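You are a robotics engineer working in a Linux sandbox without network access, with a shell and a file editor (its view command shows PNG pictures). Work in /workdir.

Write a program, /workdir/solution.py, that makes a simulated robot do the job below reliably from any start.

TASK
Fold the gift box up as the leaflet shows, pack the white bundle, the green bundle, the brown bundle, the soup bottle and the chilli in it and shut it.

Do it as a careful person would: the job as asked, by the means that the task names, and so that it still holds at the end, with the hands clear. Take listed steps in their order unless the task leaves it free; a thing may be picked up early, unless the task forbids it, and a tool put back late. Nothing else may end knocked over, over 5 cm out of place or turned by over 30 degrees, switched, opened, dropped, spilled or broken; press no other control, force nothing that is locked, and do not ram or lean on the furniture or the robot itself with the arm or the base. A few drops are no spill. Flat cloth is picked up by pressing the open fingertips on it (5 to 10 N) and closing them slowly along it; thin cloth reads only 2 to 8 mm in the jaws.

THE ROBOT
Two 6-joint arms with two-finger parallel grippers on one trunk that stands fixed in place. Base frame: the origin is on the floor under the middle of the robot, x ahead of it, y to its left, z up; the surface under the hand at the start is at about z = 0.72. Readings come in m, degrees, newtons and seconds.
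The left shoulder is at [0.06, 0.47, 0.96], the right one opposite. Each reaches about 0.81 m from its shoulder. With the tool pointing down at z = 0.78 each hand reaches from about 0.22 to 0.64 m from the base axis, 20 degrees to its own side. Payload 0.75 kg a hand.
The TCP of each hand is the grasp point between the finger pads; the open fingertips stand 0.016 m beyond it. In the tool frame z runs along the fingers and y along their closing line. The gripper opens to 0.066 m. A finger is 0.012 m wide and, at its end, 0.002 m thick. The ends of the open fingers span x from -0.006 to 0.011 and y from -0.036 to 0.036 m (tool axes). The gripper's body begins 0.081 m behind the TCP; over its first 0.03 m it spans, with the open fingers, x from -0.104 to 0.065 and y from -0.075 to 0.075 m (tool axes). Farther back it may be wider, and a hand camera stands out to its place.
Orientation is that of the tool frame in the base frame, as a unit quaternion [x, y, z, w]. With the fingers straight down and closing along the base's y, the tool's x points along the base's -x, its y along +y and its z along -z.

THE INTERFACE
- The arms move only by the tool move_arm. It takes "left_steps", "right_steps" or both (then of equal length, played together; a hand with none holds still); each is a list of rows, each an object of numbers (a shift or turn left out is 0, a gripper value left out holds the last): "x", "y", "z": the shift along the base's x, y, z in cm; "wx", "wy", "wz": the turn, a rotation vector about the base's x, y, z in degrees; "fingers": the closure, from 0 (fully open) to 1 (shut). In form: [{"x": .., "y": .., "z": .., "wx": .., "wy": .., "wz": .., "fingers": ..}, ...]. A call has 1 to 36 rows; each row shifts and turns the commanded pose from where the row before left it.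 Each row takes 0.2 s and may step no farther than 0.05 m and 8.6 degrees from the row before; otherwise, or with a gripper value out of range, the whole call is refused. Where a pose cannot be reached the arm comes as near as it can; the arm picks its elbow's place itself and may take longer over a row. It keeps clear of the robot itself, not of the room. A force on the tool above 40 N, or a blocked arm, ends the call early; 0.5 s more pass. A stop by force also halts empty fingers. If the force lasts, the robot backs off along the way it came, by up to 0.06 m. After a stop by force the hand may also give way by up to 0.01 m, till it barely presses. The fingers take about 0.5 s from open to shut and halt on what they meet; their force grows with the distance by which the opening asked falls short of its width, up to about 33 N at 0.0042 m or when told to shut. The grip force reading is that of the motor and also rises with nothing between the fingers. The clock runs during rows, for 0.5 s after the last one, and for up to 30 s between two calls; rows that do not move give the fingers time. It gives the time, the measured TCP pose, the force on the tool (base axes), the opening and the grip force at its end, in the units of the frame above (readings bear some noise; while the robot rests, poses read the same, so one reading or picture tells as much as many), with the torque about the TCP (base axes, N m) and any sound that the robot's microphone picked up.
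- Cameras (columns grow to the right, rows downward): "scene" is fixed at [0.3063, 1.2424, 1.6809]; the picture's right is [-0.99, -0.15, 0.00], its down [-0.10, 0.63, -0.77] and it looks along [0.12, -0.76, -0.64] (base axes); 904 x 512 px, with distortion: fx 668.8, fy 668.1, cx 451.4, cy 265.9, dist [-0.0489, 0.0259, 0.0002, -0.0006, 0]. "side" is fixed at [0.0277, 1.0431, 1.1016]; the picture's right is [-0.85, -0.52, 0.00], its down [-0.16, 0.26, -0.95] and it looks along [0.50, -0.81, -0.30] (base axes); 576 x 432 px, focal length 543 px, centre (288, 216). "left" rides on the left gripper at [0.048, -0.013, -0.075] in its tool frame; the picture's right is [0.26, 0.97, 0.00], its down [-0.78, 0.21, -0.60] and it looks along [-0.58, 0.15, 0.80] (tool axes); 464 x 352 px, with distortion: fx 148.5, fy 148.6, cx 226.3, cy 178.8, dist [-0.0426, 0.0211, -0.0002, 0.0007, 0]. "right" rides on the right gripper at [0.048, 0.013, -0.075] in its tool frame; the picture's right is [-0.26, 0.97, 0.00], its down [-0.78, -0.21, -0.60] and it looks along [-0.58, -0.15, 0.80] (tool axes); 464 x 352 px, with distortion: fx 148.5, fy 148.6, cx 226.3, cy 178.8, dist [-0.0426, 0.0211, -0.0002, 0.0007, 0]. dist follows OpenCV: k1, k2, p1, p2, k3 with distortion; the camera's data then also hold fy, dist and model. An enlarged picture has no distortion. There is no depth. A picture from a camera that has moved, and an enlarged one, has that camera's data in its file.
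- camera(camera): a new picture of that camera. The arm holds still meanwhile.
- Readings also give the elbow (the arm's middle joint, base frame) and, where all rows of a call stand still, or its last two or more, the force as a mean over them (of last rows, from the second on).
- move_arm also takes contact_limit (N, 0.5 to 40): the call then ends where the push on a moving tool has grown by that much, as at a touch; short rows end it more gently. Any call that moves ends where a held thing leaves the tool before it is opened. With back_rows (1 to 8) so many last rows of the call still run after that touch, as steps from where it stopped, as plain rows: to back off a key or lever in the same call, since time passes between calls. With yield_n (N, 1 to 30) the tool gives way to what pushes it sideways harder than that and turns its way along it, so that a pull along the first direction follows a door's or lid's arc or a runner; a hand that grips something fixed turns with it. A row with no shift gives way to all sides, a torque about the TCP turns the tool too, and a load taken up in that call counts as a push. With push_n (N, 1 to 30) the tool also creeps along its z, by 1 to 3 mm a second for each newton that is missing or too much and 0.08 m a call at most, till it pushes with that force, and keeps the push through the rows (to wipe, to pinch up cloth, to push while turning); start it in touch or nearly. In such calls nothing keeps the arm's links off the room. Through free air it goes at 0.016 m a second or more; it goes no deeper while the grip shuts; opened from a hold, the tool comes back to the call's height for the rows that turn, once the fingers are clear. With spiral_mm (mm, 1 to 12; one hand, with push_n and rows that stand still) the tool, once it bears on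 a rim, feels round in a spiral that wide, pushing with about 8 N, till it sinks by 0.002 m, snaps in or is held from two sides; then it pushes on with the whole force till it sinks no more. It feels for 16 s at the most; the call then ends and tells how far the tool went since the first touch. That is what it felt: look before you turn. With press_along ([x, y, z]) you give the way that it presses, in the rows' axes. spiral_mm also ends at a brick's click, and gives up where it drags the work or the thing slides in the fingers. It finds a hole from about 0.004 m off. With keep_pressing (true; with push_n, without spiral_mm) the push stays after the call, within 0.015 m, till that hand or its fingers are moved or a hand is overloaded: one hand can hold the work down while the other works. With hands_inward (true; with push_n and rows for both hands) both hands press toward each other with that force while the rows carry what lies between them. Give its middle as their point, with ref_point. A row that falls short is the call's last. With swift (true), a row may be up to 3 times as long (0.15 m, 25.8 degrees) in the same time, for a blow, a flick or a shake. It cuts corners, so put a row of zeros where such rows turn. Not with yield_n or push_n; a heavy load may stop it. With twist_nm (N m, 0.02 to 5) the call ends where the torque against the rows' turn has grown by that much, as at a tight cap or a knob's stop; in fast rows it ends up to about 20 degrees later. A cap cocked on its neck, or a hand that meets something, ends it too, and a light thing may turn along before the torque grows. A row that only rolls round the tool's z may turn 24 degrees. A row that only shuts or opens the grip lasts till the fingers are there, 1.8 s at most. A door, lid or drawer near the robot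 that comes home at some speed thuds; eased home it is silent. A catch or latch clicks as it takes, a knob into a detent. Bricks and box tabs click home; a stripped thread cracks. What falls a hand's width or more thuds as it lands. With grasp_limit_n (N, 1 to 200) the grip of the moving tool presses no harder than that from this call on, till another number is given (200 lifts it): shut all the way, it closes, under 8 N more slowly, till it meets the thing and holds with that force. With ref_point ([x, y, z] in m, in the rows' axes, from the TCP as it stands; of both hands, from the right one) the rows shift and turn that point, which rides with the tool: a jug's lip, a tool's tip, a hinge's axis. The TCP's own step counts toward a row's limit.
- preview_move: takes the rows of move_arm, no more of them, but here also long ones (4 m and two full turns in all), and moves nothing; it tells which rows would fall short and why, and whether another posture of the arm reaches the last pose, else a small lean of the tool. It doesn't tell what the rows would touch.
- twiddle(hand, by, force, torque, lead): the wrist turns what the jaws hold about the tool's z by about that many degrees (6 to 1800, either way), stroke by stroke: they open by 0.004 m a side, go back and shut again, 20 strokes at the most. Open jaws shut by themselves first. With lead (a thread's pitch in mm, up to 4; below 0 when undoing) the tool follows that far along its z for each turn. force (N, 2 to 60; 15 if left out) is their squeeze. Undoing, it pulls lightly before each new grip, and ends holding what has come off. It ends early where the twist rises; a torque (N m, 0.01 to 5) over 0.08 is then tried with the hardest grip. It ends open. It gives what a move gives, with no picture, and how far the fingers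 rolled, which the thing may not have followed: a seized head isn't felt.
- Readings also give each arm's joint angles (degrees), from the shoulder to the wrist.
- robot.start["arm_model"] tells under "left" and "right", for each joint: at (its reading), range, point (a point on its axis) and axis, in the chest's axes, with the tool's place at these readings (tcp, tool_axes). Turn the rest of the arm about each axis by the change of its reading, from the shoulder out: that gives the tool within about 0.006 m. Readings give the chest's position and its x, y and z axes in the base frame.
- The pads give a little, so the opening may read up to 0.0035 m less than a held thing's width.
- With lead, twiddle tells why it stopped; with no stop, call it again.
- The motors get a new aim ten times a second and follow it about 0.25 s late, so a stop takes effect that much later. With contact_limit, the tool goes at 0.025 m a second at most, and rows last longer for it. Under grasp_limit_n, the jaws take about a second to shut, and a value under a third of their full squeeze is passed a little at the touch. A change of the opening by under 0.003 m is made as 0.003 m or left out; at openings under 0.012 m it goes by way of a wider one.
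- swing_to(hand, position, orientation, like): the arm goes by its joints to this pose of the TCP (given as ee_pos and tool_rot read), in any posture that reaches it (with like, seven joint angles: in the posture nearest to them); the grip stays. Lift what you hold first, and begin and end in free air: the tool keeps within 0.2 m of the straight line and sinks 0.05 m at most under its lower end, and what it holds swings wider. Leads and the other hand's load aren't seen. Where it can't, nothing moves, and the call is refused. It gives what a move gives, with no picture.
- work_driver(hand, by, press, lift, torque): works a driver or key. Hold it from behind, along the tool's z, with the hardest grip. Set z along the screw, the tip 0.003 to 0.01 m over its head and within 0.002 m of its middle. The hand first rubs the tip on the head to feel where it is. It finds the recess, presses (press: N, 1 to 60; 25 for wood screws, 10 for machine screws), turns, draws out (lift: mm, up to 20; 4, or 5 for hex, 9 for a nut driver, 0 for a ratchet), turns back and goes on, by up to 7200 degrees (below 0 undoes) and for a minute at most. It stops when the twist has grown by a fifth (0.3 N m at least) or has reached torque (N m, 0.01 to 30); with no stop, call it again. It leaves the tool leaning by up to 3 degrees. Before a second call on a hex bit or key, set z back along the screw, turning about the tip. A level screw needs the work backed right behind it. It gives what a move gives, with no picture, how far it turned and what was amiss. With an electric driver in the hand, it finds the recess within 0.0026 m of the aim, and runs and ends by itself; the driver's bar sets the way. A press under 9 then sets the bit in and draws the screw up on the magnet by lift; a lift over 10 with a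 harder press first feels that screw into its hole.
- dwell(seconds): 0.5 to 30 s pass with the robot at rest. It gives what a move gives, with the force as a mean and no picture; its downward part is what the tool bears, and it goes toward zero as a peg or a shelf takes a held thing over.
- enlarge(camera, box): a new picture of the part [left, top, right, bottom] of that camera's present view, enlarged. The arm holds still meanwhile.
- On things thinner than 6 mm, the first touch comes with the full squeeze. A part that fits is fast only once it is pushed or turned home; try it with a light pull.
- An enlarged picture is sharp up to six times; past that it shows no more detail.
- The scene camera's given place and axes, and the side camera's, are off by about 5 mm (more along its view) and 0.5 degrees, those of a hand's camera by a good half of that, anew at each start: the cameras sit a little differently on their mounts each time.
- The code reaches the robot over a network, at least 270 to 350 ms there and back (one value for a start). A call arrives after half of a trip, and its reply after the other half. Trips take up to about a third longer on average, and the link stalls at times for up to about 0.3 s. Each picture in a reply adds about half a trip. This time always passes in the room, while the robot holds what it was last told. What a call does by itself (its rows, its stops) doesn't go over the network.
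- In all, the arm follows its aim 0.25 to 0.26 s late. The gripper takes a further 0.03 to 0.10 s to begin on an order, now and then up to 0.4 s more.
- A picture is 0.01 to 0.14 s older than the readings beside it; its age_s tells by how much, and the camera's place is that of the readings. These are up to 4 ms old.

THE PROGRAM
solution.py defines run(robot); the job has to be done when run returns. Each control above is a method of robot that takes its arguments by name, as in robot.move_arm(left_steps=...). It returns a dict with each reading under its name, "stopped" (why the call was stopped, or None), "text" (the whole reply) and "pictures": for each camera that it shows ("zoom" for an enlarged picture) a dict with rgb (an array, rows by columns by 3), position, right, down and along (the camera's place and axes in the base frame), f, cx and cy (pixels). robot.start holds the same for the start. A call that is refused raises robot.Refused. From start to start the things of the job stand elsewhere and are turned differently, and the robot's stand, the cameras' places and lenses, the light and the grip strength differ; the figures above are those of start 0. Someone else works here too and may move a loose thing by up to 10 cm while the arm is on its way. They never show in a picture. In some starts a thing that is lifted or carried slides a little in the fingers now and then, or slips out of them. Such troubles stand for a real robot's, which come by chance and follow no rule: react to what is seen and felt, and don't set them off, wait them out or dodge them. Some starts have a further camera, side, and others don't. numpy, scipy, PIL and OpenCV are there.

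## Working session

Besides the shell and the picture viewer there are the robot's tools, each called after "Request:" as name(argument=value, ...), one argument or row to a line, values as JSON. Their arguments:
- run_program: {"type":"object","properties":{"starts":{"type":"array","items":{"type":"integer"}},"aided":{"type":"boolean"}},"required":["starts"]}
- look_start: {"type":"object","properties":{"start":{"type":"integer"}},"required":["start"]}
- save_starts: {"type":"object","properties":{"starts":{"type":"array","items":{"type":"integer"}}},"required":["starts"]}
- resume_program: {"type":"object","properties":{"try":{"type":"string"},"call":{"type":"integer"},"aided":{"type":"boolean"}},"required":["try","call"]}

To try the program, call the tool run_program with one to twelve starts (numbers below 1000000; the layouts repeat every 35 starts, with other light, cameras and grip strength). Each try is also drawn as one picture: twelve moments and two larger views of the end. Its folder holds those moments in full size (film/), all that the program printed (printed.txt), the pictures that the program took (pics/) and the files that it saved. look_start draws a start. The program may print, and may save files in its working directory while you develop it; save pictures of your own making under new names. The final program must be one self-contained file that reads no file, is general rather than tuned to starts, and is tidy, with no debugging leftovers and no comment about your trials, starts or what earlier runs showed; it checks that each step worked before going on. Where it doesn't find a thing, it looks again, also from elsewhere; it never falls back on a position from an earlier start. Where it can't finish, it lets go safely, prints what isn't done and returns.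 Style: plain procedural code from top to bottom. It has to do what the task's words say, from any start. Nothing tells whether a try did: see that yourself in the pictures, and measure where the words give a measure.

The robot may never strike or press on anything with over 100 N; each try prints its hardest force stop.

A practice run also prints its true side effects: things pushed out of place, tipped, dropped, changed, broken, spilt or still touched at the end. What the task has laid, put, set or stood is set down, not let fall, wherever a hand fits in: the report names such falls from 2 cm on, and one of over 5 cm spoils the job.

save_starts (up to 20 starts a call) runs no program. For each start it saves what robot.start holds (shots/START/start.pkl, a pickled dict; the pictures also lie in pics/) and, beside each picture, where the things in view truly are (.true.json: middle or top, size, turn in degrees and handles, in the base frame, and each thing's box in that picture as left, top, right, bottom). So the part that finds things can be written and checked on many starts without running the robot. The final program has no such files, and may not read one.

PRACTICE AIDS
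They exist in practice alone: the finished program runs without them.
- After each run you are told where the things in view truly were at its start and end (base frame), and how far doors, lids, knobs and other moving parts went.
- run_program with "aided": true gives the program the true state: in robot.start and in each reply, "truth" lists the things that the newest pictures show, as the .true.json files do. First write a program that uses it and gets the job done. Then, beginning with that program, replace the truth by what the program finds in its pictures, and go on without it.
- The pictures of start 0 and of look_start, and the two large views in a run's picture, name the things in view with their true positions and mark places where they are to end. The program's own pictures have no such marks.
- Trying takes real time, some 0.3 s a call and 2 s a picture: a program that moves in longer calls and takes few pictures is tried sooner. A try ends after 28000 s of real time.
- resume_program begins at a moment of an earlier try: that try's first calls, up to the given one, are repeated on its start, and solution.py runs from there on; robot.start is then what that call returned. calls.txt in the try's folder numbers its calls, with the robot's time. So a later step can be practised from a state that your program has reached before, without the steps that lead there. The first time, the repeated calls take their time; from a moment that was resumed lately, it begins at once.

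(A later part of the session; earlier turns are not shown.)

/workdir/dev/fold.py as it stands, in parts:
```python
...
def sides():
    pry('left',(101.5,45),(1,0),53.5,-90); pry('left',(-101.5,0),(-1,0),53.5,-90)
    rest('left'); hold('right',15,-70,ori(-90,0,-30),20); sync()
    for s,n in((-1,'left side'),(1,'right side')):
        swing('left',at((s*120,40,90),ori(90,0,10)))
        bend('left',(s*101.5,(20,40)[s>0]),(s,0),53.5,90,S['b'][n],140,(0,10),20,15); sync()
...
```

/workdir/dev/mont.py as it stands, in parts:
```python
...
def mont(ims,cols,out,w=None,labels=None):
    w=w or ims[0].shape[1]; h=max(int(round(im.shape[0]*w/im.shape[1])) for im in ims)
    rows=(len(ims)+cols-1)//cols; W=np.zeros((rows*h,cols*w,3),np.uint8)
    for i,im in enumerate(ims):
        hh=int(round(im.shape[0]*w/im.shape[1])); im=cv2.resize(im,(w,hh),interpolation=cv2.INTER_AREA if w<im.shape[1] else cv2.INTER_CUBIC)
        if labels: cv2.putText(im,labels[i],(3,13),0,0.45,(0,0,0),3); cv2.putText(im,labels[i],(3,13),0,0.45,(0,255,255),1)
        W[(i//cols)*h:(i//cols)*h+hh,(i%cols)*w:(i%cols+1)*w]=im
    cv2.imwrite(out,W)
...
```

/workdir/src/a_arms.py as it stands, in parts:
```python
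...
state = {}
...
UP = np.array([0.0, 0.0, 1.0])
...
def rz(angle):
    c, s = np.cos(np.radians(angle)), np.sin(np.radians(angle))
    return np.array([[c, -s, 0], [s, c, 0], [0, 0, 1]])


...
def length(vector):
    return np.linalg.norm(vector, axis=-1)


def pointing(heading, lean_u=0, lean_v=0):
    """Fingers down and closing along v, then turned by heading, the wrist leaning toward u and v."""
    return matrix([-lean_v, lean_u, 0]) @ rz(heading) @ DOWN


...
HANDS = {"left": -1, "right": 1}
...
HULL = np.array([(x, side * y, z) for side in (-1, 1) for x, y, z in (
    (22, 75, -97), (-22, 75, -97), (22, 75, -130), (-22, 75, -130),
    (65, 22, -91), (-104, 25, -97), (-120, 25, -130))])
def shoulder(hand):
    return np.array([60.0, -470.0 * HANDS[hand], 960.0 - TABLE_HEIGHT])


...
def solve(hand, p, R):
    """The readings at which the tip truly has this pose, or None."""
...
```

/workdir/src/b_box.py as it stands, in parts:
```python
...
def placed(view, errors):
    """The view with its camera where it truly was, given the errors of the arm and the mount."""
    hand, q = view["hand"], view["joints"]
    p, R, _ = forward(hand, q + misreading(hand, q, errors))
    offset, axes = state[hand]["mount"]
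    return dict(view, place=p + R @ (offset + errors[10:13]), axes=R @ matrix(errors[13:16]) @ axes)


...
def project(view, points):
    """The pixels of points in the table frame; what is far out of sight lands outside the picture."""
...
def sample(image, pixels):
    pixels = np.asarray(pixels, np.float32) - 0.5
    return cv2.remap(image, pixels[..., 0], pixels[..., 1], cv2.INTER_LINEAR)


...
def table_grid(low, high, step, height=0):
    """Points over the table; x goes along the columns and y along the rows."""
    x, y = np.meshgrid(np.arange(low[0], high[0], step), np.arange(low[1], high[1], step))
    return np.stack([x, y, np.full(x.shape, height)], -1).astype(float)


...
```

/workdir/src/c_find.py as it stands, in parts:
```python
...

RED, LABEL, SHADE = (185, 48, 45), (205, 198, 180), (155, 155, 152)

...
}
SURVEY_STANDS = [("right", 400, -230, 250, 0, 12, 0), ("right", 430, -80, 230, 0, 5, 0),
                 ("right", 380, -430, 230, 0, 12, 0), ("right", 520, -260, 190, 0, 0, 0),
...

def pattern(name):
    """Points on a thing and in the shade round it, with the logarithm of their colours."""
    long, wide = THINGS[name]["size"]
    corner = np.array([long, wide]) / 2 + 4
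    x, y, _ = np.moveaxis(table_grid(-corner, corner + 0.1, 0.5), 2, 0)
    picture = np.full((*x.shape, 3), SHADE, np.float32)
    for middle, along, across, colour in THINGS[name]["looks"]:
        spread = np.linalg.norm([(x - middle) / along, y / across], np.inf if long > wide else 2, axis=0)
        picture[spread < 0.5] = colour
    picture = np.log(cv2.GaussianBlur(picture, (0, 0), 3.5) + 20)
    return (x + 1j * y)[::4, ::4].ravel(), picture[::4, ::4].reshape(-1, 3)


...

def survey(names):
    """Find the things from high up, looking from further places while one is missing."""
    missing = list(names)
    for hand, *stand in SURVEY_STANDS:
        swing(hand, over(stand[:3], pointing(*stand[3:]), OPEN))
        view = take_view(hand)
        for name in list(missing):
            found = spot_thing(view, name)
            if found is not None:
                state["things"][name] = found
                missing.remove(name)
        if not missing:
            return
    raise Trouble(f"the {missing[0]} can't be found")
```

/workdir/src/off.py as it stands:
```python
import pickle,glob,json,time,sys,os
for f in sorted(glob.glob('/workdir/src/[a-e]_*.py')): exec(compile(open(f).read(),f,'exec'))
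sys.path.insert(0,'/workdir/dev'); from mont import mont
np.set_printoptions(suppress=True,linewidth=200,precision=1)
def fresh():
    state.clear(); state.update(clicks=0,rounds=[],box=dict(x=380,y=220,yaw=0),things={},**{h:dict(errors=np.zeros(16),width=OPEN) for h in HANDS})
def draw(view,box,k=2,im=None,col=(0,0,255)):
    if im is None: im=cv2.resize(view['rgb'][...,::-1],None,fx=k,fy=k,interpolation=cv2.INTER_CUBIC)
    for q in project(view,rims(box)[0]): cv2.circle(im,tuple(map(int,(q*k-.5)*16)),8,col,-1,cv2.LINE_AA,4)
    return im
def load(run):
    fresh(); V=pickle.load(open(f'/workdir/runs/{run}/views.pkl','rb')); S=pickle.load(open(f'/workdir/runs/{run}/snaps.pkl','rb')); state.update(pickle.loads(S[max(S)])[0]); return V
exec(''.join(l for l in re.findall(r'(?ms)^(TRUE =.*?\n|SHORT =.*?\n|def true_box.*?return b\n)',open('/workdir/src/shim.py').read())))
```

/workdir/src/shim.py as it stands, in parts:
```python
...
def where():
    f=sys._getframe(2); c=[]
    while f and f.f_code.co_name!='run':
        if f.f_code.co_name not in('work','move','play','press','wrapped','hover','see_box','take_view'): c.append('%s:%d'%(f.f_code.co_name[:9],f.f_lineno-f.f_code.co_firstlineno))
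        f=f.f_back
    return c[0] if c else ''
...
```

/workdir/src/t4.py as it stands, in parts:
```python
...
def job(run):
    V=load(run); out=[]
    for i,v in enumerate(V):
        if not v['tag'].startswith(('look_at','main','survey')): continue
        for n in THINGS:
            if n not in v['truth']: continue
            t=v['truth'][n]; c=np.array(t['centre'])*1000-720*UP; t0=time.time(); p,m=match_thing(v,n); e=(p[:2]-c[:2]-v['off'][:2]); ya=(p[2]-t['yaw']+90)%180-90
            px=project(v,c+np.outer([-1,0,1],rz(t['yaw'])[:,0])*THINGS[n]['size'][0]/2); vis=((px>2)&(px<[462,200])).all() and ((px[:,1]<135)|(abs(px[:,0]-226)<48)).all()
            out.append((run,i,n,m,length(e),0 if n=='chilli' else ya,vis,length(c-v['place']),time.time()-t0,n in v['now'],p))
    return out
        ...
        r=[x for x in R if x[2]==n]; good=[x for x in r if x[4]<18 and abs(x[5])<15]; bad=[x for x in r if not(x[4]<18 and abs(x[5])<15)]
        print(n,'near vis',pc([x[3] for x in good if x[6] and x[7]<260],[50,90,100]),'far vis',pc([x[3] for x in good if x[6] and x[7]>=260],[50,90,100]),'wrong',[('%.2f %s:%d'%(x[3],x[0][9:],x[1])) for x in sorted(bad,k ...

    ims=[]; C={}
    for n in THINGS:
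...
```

View /workdir/tmp/m.png

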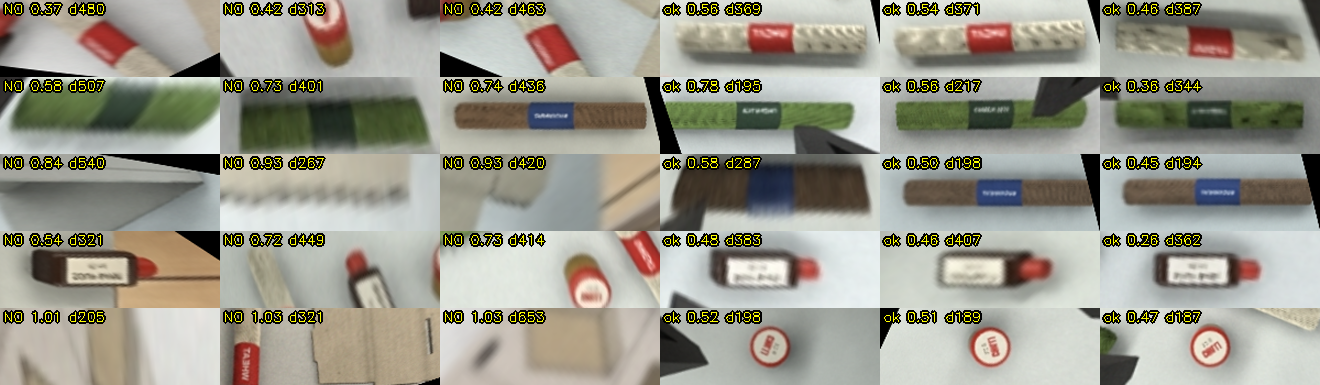

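```bash
cd /workdir/src; python3 - <<'E'
s=open('c_find.py').read()
a=s.index('RED, LABEL'); b=s.index('SURVEY_STANDS ='); c=s.index('def pattern'); d=s.index('def survey')
s=s[:a]+'''def strip(first, last, inner, outer):
    """Points (as complex numbers) from first to last along a thing and from inner to outer on both sides."""
    along = first + (last - first) * (np.arange(61) + 0.5) / 61
    across = inner + (outer - inner) * (np.arange(61) * 0.382 % 1)
    return np.r_[along + 1j * across, along - 1j * across]


def ring(inner, outer):
    return np.linspace(inner, outer, 122) * np.exp(2.4j * np.arange(122))


def bundle(band, noodles, edge, v):
    looks = [(band, strip(-20, 20, 0, 12), 0.6), (band, strip(-20, 20, 12, 20), -1),
             (band, strip(20, 35, 0, 12), -0.7), (band, strip(-35, -20, 0, 12), -0.7),
             (noodles, strip(20, 85, 0, 12), 0.55), (noodles, strip(-85, -20, 0, 12), 0.55),
             (edge, strip(-85, 85, 0, 12), 0), (edge, strip(-85, 85, 12, 17), -1)]
    return dict(size=(170, 24), height=16, slot=(0, v), looks=looks)


# Each thing, in the order of packing: its length and width, the height at which it is seen, its place
# in the box, and its looks: a tone, points on it, and the least share of that tone (if below 0, the most).
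THINGS = {
    "white bundle": bundle("red", "pale", "cream", -42),
    "green bundle": bundle("dark green", "green", "green", -13),
    "brown bundle": bundle("blue", "brown", "brown", 16),
    "soup bottle": dict(size=(94, 32), height=22, slot=(28, 51), looks=[
        ("red", strip(30, 47, 0, 9), 0.35), ("dark", strip(16, 28, 0, 15), 0.5),
        ("dark", strip(-45, 16, 12, 16), 0.2), ("pale", strip(-40, 14, 0, 12), 0.6)]),
    "chilli": dict(size=(36, 36), height=26, slot=(-53, 51), looks=[
        ("pink", ring(14.5, 18), 0.55), ("pink", ring(11, 14.5), -0.5), ("pale", ring(4, 14.5), 0.45)]),
}
'''+s[b:c]+'''def tones(view):
    """How much each pixel has of each tone, from 0 to 1."""
    def ramp(value, none, full):
        return np.clip((value - none) / (full - none), 0, 1).astype(np.float32)

    logs = np.log(cv2.GaussianBlur(view["rgb"].astype(np.float32), (0, 0), 0.5) + 10)
    r, g, b = np.moveaxis(logs - np.percentile(logs[:len(logs) // 2], 70), 2, 0)
    green, pale = ramp(np.minimum(g - r, g - b), 0.08, 0.18), ramp(b, -0.85, -0.5)
    return {"red": ramp(r - g, 0.4, 0.8), "pink": ramp(r - g, 0.2, 0.65), "blue": ramp(b - g, 0.2, 0.42),
            "green": green, "dark green": green * ramp(r - b, 0.3, 0.1), "dark": ramp(r, -0.5, -1.1),
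            "brown": ramp(r - b, 0.12, 0.3) * ramp(r - g, 0, 0.1) * ramp(b, -0.5, -0.8), "pale": pale,
            "cream": pale * ramp(r - b + 0.3 * r, -0.15, 0.35)}


def match_thing(view, name):
    """The pose (x, y, yaw) at which the thing's looks match the view best, and their least margin."""
    thing, low, step = THINGS[name], 190 - 680j, 1.5
    grid = table_grid((low.real, low.imag), (800, 400), step, thing["height"])
    steep = length(grid - view["place"]) < 2 * (view["place"][2] - thing["height"])
    pixels = project(view, grid)
    flat = {tone: sample(image, pixels) for tone, image in tones(view).items()}

    def margins(poses, every):
        centres, turns = poses[:, :1] + 1j * poses[:, 1:2] - low, np.exp(1j * np.radians(poses[:, 2:]))
        for tone, points, share in thing["looks"]:
            spots = (centres + turns * points[::every]) / step
            mean = sample(flat[tone], np.stack([spots.real, spots.imag], -1) + 0.5).mean(1)
            yield (mean if share >= 0 else -mean) - share

    def best_of(poses, every=1):
        return poses[sum(margin + 2 * np.minimum(margin, 0) for margin in margins(poses, every)).argmax()]

    tone, points, _ = thing["looks"][0]
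    blobs = (cv2.GaussianBlur(flat[tone], (0, 0), 8) * steep)[::3, ::3]
    seeds = grid[::3, ::3].reshape(-1, 3)[np.argsort(-blobs, axis=None)[:700]]
    pose = best_of(np.concatenate([seeds - points.mean().real * rz(yaw)[:, 0] + yaw * UP
                                   for yaw in range(0, 360, 10)]), 7)
    for reach in (4, 3, 2, 2, 1, 1, 0.5):
        pose = best_of(pose + reach * np.array(list(itertools.product((0, -1, 1), repeat=3))))
    return pose, np.concatenate(list(margins(pose[None], 1)))


def spot_thing(view, name):
    pose, margins = match_thing(view, name)
    long, wide = THINGS[name]["size"]
    return pose * [1, 1, long > wide] if margins.min() >= 0 else None


'''+s[d:]
open('c_find.py','w').write(s)
s=open('t4.py').read()
s=s.replace("p,m=match_thing(v,n);","p,M=match_thing(v,n); m=-min(a for a,l in zip(M,THINGS[n]['looks']) if l[2] not in(0,-1));").replace("n in v['now'],p))","n in v['now'],p,M))").replace("if x[3]<.5]","if x[3]<0]")
s=s.replace("vis=((px>2)","vis=length(c-v['place'])<1.9*(v['place'][2]-25) and ((px>2)")
s=s.replace("    ims=[]; C={}","        print('    min',np.percentile([x[11] for x in good if x[6]],5,axis=0),'med',np.median([x[11] for x in good if x[6]],0))\n    ims=[]; C={}")
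open('t4.py','w').write(s)
E
python3 t4.py 048_start{0,3,6,9,11,13,16}
```

```text
white bundle near vis [-0.16 -0.13 -0.12] far vis [-0.1  -0.07 -0.02] wrong ['-0.12 16:14', '-0.08 0:19', '-0.06 11:17', '-0.05 16:26'] missed vis [] yaw [0.5 1.5 7.5] t0.11
    min [0.07 0.94 0.67 0.68 0.38 0.37 0.35 0.6 ] med [0.13 0.97 0.69 0.69 0.44 0.44 0.44 0.75]
green bundle near vis [-0.17  0.05  0.09] far vis [-0.17  0.03  0.09] wrong ['0.53 16:30', '0.53 0:24', '0.55 6:25', '0.55 6:26'] missed vis [] yaw [0.5 1.  2.5] t0.11
    min [ 0.04  0.92  0.48  0.46 -0.05 -0.09  0.54  0.79] med [0.18 0.97 0.63 0.63 0.3  0.34 0.86 0.96]
brown bundle near vis [-0.17 -0.03 -0.01] far vis [0.12 0.18 0.19] wrong ['0.14 13:22', '0.60 0:15', '0.60 0:20', '0.60 0:23'] missed vis [] yaw [0.5 1.  1.5] t0.11
    min [-0.18  0.97  0.68  0.68  0.1   0.22  0.56  0.92] med [0.04 0.99 0.69 0.69 0.32 0.34 0.69 0.97]
soup bottle near vis [-0.24 -0.19 -0.19] far vis [-0.09  0.07  0.17] wrong ['-0.18 9:19', '-0.16 0:28', '-0.11 16:21', '-0.06 16:17'] missed vis ['16:12/470', '16:16/398', '16:17/385', '16:18/473', '16:23/279'] yaw [ 1.5   8.05 13.5 ] t0.08
    min [ 0.01 -0.07  0.12  0.25] med [0.38 0.23 0.25 0.3 ]
chilli near vis [0.03 0.1  0.12] far vis [0.13 0.28 0.31] wrong ['0.00 13:22', '0.00 3:24', '0.01 3:23', '0.01 13:24'] missed vis ['0:12/373', '0:18/374', '3:12/484', '3:13/499', '3:18/484', '6:13/330'] yaw [0. 0. 0.] t0.08
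    min [-0.28  0.35  0.45] med [-0.09  0.43  0.49]
```

View /workdir/tmp/m.png

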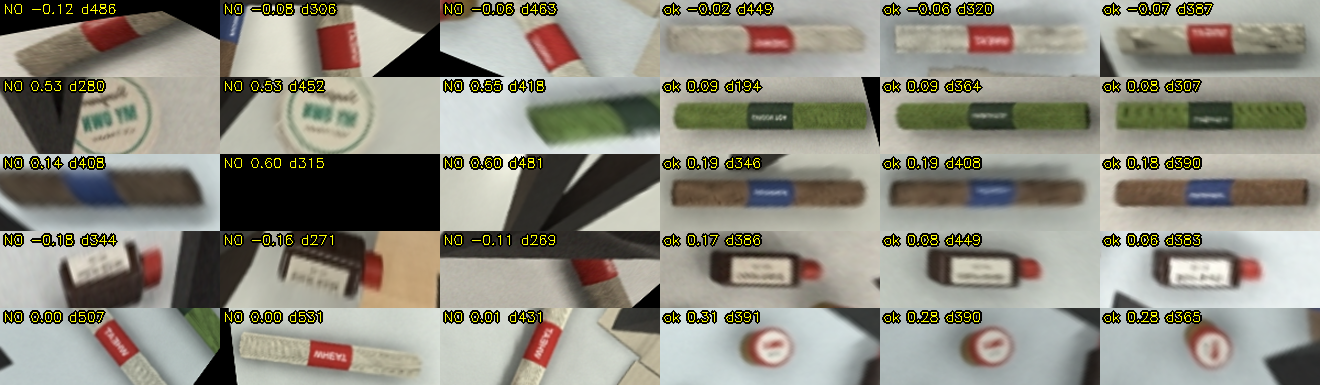

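```bash
cd /workdir/src; cat > t3.py <<'E'
exec(open('/workdir/src/off.py').read())
A={h:[] for h in HANDS}
for s in (0,3,6,9,11,13,16,19):
    V=load(f'048_start{s}')
    for h in HANDS:
        L=[v for v in V if v['hand']==h and v['width']>64]; m=np.percentile([v['rgb'].mean(2) for v in L],85,axis=0)<95; A[h].append(m); print(L[0]['centre'],end='')
m=np.mean(A['right']+[a[:,::-1] for a in A['left']],0)
im=cv2.cvtColor((255-m*200).astype(np.uint8),8)
cv2.polylines(im,[np.array([(0,0),(464,0),(464,126),(270,124),(270,160),(335,352),(160,352),(186,155),(165,148),(90,212),(0,232)])],True,(0,0,255))
cv2.imwrite('/workdir/tmp/m.png',im)
E
python3 t3.py
```

```text
[226.3 178.8][226.3 178.8][226.3 178.8][226.3 178.8][226.3 178.8][226.3 178.8][226.3 178.8][226.3 178.8][226.3 178.8][226.3 178.8][226.3 178.8][226.3 178.8][226.3 178.8][226.3 178.8][226.3 178.8][226.3 178.8]
```

View /workdir/tmp/m.png

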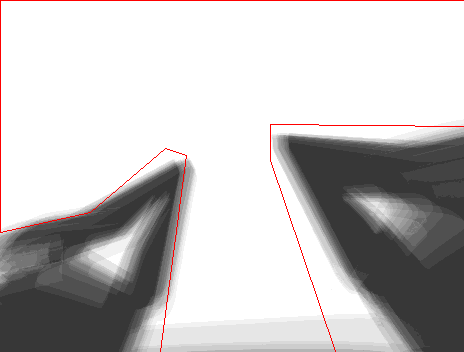

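```bash
cd /workdir/src; python3 - <<'E'
s=open('c_find.py').read()
a=s.index('def ring'); b=s.index('SURVEY_STANDS ='); c=s.index('def tones'); d=s.index('def survey')
s=s[:a]+'''def arc(first, last, inner, outer):
    """Points between two angles and two radii."""
    return (inner + (outer - inner) * (np.arange(122) * 0.382 % 1)) * 1j ** (np.linspace(first, last, 122) / 90)


def bundle(band, noodles, edge, v):
    looks = [(band, strip(-20, 20, 0, 12), 0.45), (band, strip(-20, 20, 12, 20), -1),
             (band, strip(20, 35, 0, 12), -0.5), (band, strip(-35, -20, 0, 12), -0.5),
             (noodles, strip(20, 85, 0, 12), 0.45), (noodles, strip(-85, -20, 0, 12), 0.45),
             (edge, strip(-85, 85, 0, 12), 0), (edge, strip(-85, 85, 12, 17), -1)]
    return dict(size=(170, 24), height=16, slot=(0, v), looks=looks)


# Each thing, in the order of packing: its length and width, the height at which it is seen, its place
# in the box, and its looks: a tone, points on it, and the least share of that tone (if below 0, the most).
THINGS = {
    "white bundle": bundle("red", "pale", "cream", -42),
    "green bundle": bundle("dark green", "green", "green", -13),
    "brown bundle": bundle("blue", "brown", "brown", 16),
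    "soup bottle": dict(size=(94, 32), height=22, slot=(28, 51), looks=[
        ("red", strip(30, 47, 0, 9), 0.2), ("red", strip(30, 47, 9, 18), -0.3), ("dark", strip(16, 28, 0, 15), 0.4),
        ("dark", strip(-45, 16, 12, 16), 0.25), ("pale", strip(-40, 14, 0, 12), 0.7),
        ("dark", strip(-45, 28, 17, 22), -1)]),
    "chilli": dict(size=(36, 36), height=26, slot=(-53, 51), looks=[
        ("pink", arc(0, 360, 14.5, 18), 0.35), ("pale", arc(0, 360, 9, 14.5), 0.8), ("red", arc(0, 360, 19, 24), -0.2),
        *[("pink", arc(first, first + 60, 14.5, 18), 0.1) for first in range(0, 360, 60)]]),
}
'''+s[b:c].rstrip()+'''
# What the open fingers leave of the right camera's picture, in focal lengths; the left one is its mirror.
PAST_THE_FINGERS = np.array([(-1.7, -1.3), (1.7, -1.3), (1.7, -0.37), (0.3, -0.35), (0.3, -0.2), (0.95, 1.2),
                             (-0.48, 1.2), (-0.27, -0.16), (-0.38, -0.2), (-0.92, 0.22), (-1.7, 0.39)])


def tones(view):
    """How much each pixel has of each tone, from 0 to 1."""
    def ramp(value, none, full):
        return np.clip((value - none) / (full - none), 0, 1).astype(np.float32)

    logs = np.log(cv2.GaussianBlur(view["rgb"].astype(np.float32), (0, 0), 0.5) + 10)
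    r, g, b = np.moveaxis(logs - np.percentile(logs[:len(logs) // 2], 70, axis=(0, 1)), 2, 0)
    green, pale = ramp(np.minimum(g - r, g - b), 0.06, 0.16), ramp(b, -0.85, -0.5)
    clear = np.zeros(r.shape, np.float32)
    corners = PAST_THE_FINGERS * [HANDS[view["hand"]], 1] * view["focus"] + view["centre"]
    return {"red": ramp(r - g, 0.35, 0.75), "pink": ramp(r - g, 0.1, 0.45), "blue": ramp(b - g, 0.12, 0.35),
            "green": green, "dark green": green * ramp(r - b, 0.25, 0.05), "dark": ramp(r, -0.4, -1),
            "brown": ramp(r - b, 0.12, 0.3) * ramp(r - g, 0, 0.1) * ramp(b, -0.5, -0.8), "pale": pale,
            "cream": pale * ramp(r - b + 0.3 * r, -0.2, 0.2), "clear": cv2.fillPoly(clear, [corners.astype(np.int32)], 1)}


def match_thing(view, name):
    """The pose (x, y, yaw) at which the thing's looks match the view best, and their least margin."""
    thing, low, step = THINGS[name], (190, -680), 1.5
    long, wide = thing["size"]
    grid = table_grid(low, (800, 400), step, thing["height"])
    pixels = project(view, grid)
    flat = {tone: sample(image, pixels) for tone, image in tones(view).items()}
    flat["clear"] *= length(grid - view["place"]) < 1.8 * (view["place"][2] - thing["height"])

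    def share_of(image, points, poses):
        spots = poses[:, :1] + 1j * poses[:, 1:2] + points * 1j ** (poses[:, 2:] / 90)
        return sample(image * flat["clear"], (np.stack([spots.real, spots.imag], -1) - low) / step + 0.5).mean(1)

    def margins(poses, every=1):
        for tone, points, bound in thing["looks"]:
            share = share_of(flat[tone], points[::every], poses) / (share_of(1, points[::every], poses) + 0.01)
            yield (share if bound >= 0 else -share) - bound

    def best_of(poses, every=1):
        return poses[[sum(margin + 4 * np.minimum(margin, 0) for margin in margins(poses, every)).argmax()]]

    tone, points, _ = thing["looks"][0]
    blobs = cv2.GaussianBlur(flat[tone] * flat["clear"], (0, 0), 9)[::3, ::3]
    seeds = grid[::3, ::3].reshape(-1, 3)[np.argsort(cv2.GaussianBlur(blobs, (0, 0), 8) - blobs, axis=None)[:800]]
    pose = best_of(np.concatenate([seeds * [1, 1, 0] - points.mean().real * rz(yaw)[:, 0] + yaw * UP
                                   for yaw in range(0, 360, 10 if long > wide else 360)]), 7)
    for reach in (4, 3, 2, 2, 1, 1, 0.5):
        pose = best_of(pose + np.array(list(itertools.product((0, -reach, reach), repeat=3))) * [1, 1, long > wide])
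    return pose[0], np.concatenate([*margins(pose), share_of(1, strip(-long / 2, long / 2, 0, wide / 2), pose) - 0.85])


def spot_thing(view, name):
    pose, margins = match_thing(view, name)
    return pose if margins.min() >= 0 else None


'''+s[d:]
open('c_find.py','w').write(s)
s=open('t4.py').read()
s=s.replace("if l[2] not in(0,-1));","if l[2] not in(0,-1))+(M[-1]<0);").replace("<1.9*","<1.6*")
open('t4.py','w').write(s)
E
python3 t4.py 048_start{0,3,6,9,11,13,16}
```

```text
white bundle near vis [-0.35 -0.34 -0.33] far vis [-0.32 -0.25 -0.24] wrong ['-0.18 9:16', '-0.13 11:19', '-0.13 16:13', '0.02 16:25'] missed vis [] yaw [0.5 1.  2. ] t0.25
    min [0.25 0.92 0.47 0.47 0.47 0.47 0.48 0.55 0.11] med [0.33 0.96 0.48 0.48 0.53 0.53 0.6  0.62 0.15]
green bundle near vis [-0.33 -0.31 -0.27] far vis [-0.28 -0.23 -0.21] wrong ['0.44 16:15', '1.10 6:12', '1.11 3:26', '1.11 6:18'] missed vis [] yaw [0.5 1.  2.5] t0.25
    min [0.23 0.92 0.43 0.43 0.35 0.35 0.82 0.82 0.09] med [0.31 0.98 0.46 0.46 0.42 0.42 0.86 0.96 0.15]
brown bundle near vis [-0.42 -0.4  -0.39] far vis [-0.33 -0.27 -0.19] wrong ['1.45 0:15', '1.45 0:20', '1.45 0:23', '1.45 0:25'] missed vis [] yaw [0.5 1.  1. ] t0.25
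    min [0.34 0.93 0.45 0.45 0.27 0.33 0.6  0.95 0.12] med [0.42 0.96 0.47 0.47 0.41 0.42 0.67 0.98 0.15]
soup bottle near vis [-0.2  -0.18 -0.17] far vis [-0.11 -0.    0.14] wrong ['-0.01 0:28', '-0.00 9:21', '-0.00 16:12', '-0.00 16:18'] missed vis ['16:12/470', '16:17/385', '16:18/473'] yaw [1.   2.55 7.  ] t0.20
    min [0.26 0.23 0.08 0.1  0.   0.72 0.09] med [0.56 0.29 0.38 0.28 0.18 0.93 0.15]
chilli near vis [-0.17 -0.07  1.1 ] far vis [0.01 0.08 0.1 ] wrong ['0.08 0:22', '0.10 3:20', '0.10 3:25', '0.10 13:31'] missed vis ['6:14/415', '6:16/338'] yaw [0. 0. 0.] t0.08
    min [ 0.1  -0.    0.07 -0.02  0.15  0.52  0.53  0.03 -0.08  0.14] med [0.31 0.16 0.18 0.34 0.66 0.82 0.79 0.66 0.46 0.15]
```

View /workdir/tmp/m.png

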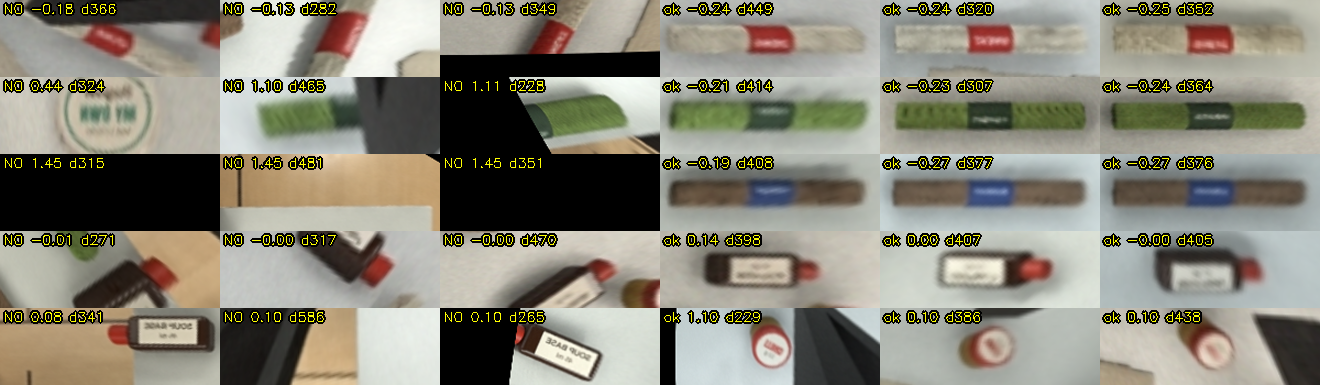

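```bash
cd /workdir/src; sed -i 's/("pale", arc(0, 360, 9, 14.5), 0.8)/("pale", arc(0, 360, 7, 14), 0.55)/; s/("pale", strip(-40, 14, 0, 12), 0.7)/("pale", strip(-40, 14, 0, 12), 0.55)/; s/("dark", strip(-45, 16, 12, 16), 0.25)/("dark", strip(-45, 16, 12, 16), 0.3)/; s/^        ("dark", strip(-45, 28, 17, 22), -1)/        ("dark", strip(-47, -41, 0, 15), 0.15), ("dark", strip(-45, 28, 17, 22), -1)/' c_find.py; python3 t4.py 048_start{0,3,6,9,11,13,16} | tail -4; cp /workdir/tmp/m.png /workdir/tmp/m1.png; cat > t3.py <<'E'
exec(open('/workdir/src/off.py').read())
ims=[]
for s in range(20):
    st=pickle.load(open(f'/workdir/shots/{s}/start.pkl','rb')); p=st['pictures']['scene']
    v=dict(rgb=p['rgb'],place=np.array(p['position'])*1000-720*UP,axes=np.c_[p['right'],p['down'],p['along']],focus=p['f'],centre=np.array([p['cx'],p['cy']]),dist=p['dist'])
    g=table_grid((100,-800),(800,300),5); im=sample(p['rgb'],project(v,g))[...,::-1].copy()
    cv2.rectangle(im,((290-100)//5,(-605+800)//5),((530-100)//5,(-240+800)//5),(0,0,255)); ims.append(im)
mont(ims,10,'/workdir/tmp/m.png',132,[str(s) for s in range(20)]); cv2.imwrite('/workdir/tmp/m.png',np.vstack([cv2.imread('/workdir/tmp/m.png'),cv2.imread('/workdir/tmp/m1.png')[-154:]]))
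E
python3 t3.py
```

```text
soup bottle near vis [-0.28 -0.25 -0.16] far vis [-0.14  0.1   0.14] wrong ['0.05 16:21', '0.19 11:19', '0.20 0:26', '0.20 0:29'] missed vis ['16:17/385'] yaw [0.5 2.  2.5] t0.22
    min [ 0.26  0.23 -0.08  0.07  0.05  0.3   0.74  0.08] med [0.48 0.29 0.35 0.24 0.35 0.71 0.93 0.15]
chilli near vis [-0.2  -0.08  1.1 ] far vis [-0.01  0.07  0.1 ] wrong ['-0.04 0:22', '0.01 0:20', '0.07 3:21', '0.10 0:16'] missed vis ['6:14/415', '6:16/338'] yaw [0. 0. 0.] t0.08
    min [ 0.12  0.16  0.08  0.    0.15  0.52  0.51  0.04 -0.07  0.14] med [0.31 0.41 0.19 0.33 0.66 0.82 0.79 0.66 0.47 0.15]
```

View /workdir/tmp/m.png

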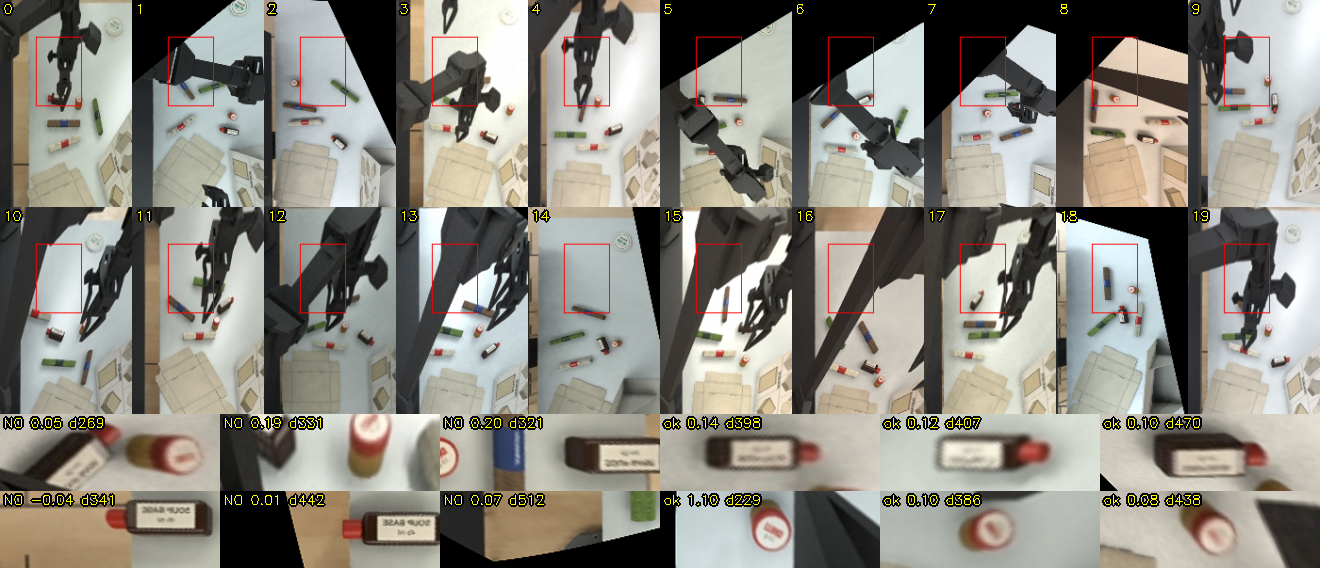

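```bash
cd /workdir/src; python3 - <<'E'
s=open('c_find.py').read()
s=s.replace('''("pink", arc(0, 360, 14.5, 18), 0.35), ("pale", arc(0, 360, 7, 14), 0.55), ("red", arc(0, 360, 19, 24), -0.2),
        *[("pink", arc(first, first + 60, 14.5, 18), 0.1) for first in range(0, 360, 60)]]),''','''("red", arc(0, 360, 14.5, 18), 0.1), ("pale", arc(0, 360, 7, 14), 0.65), ("red", arc(0, 360, 19, 24), -0.2),
        *[("pink", arc(first, first + 120, 14.5, 18), 0.12) for first in range(0, 360, 90)]]),''').replace('("dark", strip(16, 28, 0, 15), 0.4)','("dark", strip(16, 28, 0, 15), 0.25)')
open('c_find.py','w').write(s)
E
python3 t4.py 048_start{0,3,6,9,11,13,16} | tail -4; cat > t3.py <<'E'
exec(open('/workdir/src/off.py').read())
V=load('048_start9'); v0=[v for v in V if v['hand']=='right'][0]; clear=tones(v0)['clear']; state['right']['errors']=np.zeros(16)
rng=np.random.default_rng(0); P=np.c_[rng.uniform(260,740,3000),rng.uniform(-600,200,3000),np.full(3000,20)]; P=P[(length((P-shoulder('right'))[:,:2])<720)|(length((P-shoulder('left'))[:,:2])<720)]
a=rng.uniform(0,np.pi,len(P)); Q=P[:,None]+np.c_[np.cos(a),np.sin(a),0*a][:,None]*np.linspace(-70,70,5)[:,None]; W=np.where((P[:,1]>-420)&(P[:,1]<60)|(P[:,0]<560)&(P[:,1]<0),1,.3)
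C={}
for st in itertools.product(range(280,560,40),range(-540,41,60),(170,210,250),(-90,-45,0,45,90),(0,15,30)):
    lu,lv=np.round(st[4]*rz(st[3])[:2,0]); R=pointing(st[3],lu,lv); p=np.array(st[:3],float); q=solve('right',p,R); H=HULL@R.T+p
    if q is None or q[1]>60 or not 20<q[4]<112 or q[2]<20 or q[2]>165 or ((H[:,0]>520)&(H[:,1]>-140)).any() or H[:,0].min()<200: continue
    v=placed(dict(v0,joints=q),np.zeros(16)); d=length(Q-v['place'])
    C[(*st[:4],int(lu),int(lv))]=((sample(clear,project(v,Q))>.99)&(d<1.7*(v['place'][2]-25))).all(1)&(d[:,2]<400)
for k in range(7):
    b=max(C,key=lambda s:C[s]@W); W=W*~C[b]; print(b,round(W.sum()),(W>0).mean().round(3))
E
python3 t3.py
```

```text
soup bottle near vis [-0.28 -0.25 -0.16] far vis [-0.17 -0.    0.12] wrong ['0.05 16:21', '0.09 3:14', '0.15 0:29', '0.17 16:19'] missed vis ['16:17/385'] yaw [0.5 2.  2.5] t0.23
    min [0.26 0.24 0.03 0.07 0.06 0.3  0.73 0.08] med [0.48 0.29 0.5  0.24 0.34 0.71 0.93 0.15]
chilli near vis [-0.2  -0.08  0.88] far vis [-0.07  0.07  1.12] wrong ['-0.04 0:22', '-0.00 6:16', '0.05 13:21', '0.05 13:16'] missed vis ['6:16/338'] yaw [0. 0. 0.] t0.07
    min [ 0.08  0.1   0.1   0.1   0.49  0.3  -0.02  0.08] med [0.25 0.31 0.18 0.44 0.76 0.68 0.46 0.15]
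(480, -300, 210, -90, 0, -30) 1398 0.671
(520, -180, 210, -45, 21, -21) 850 0.469
(480, -480, 210, 0, 30, 0) 507 0.295
(360, -120, 210, -90, 0, -30) 276 0.19
(520, -300, 210, 45, 11, 11) 188 0.159
(440, 0, 210, -90, 0, -30) 102 0.057
(520, -480, 210, 45, 21, 21) 53 0.039
```

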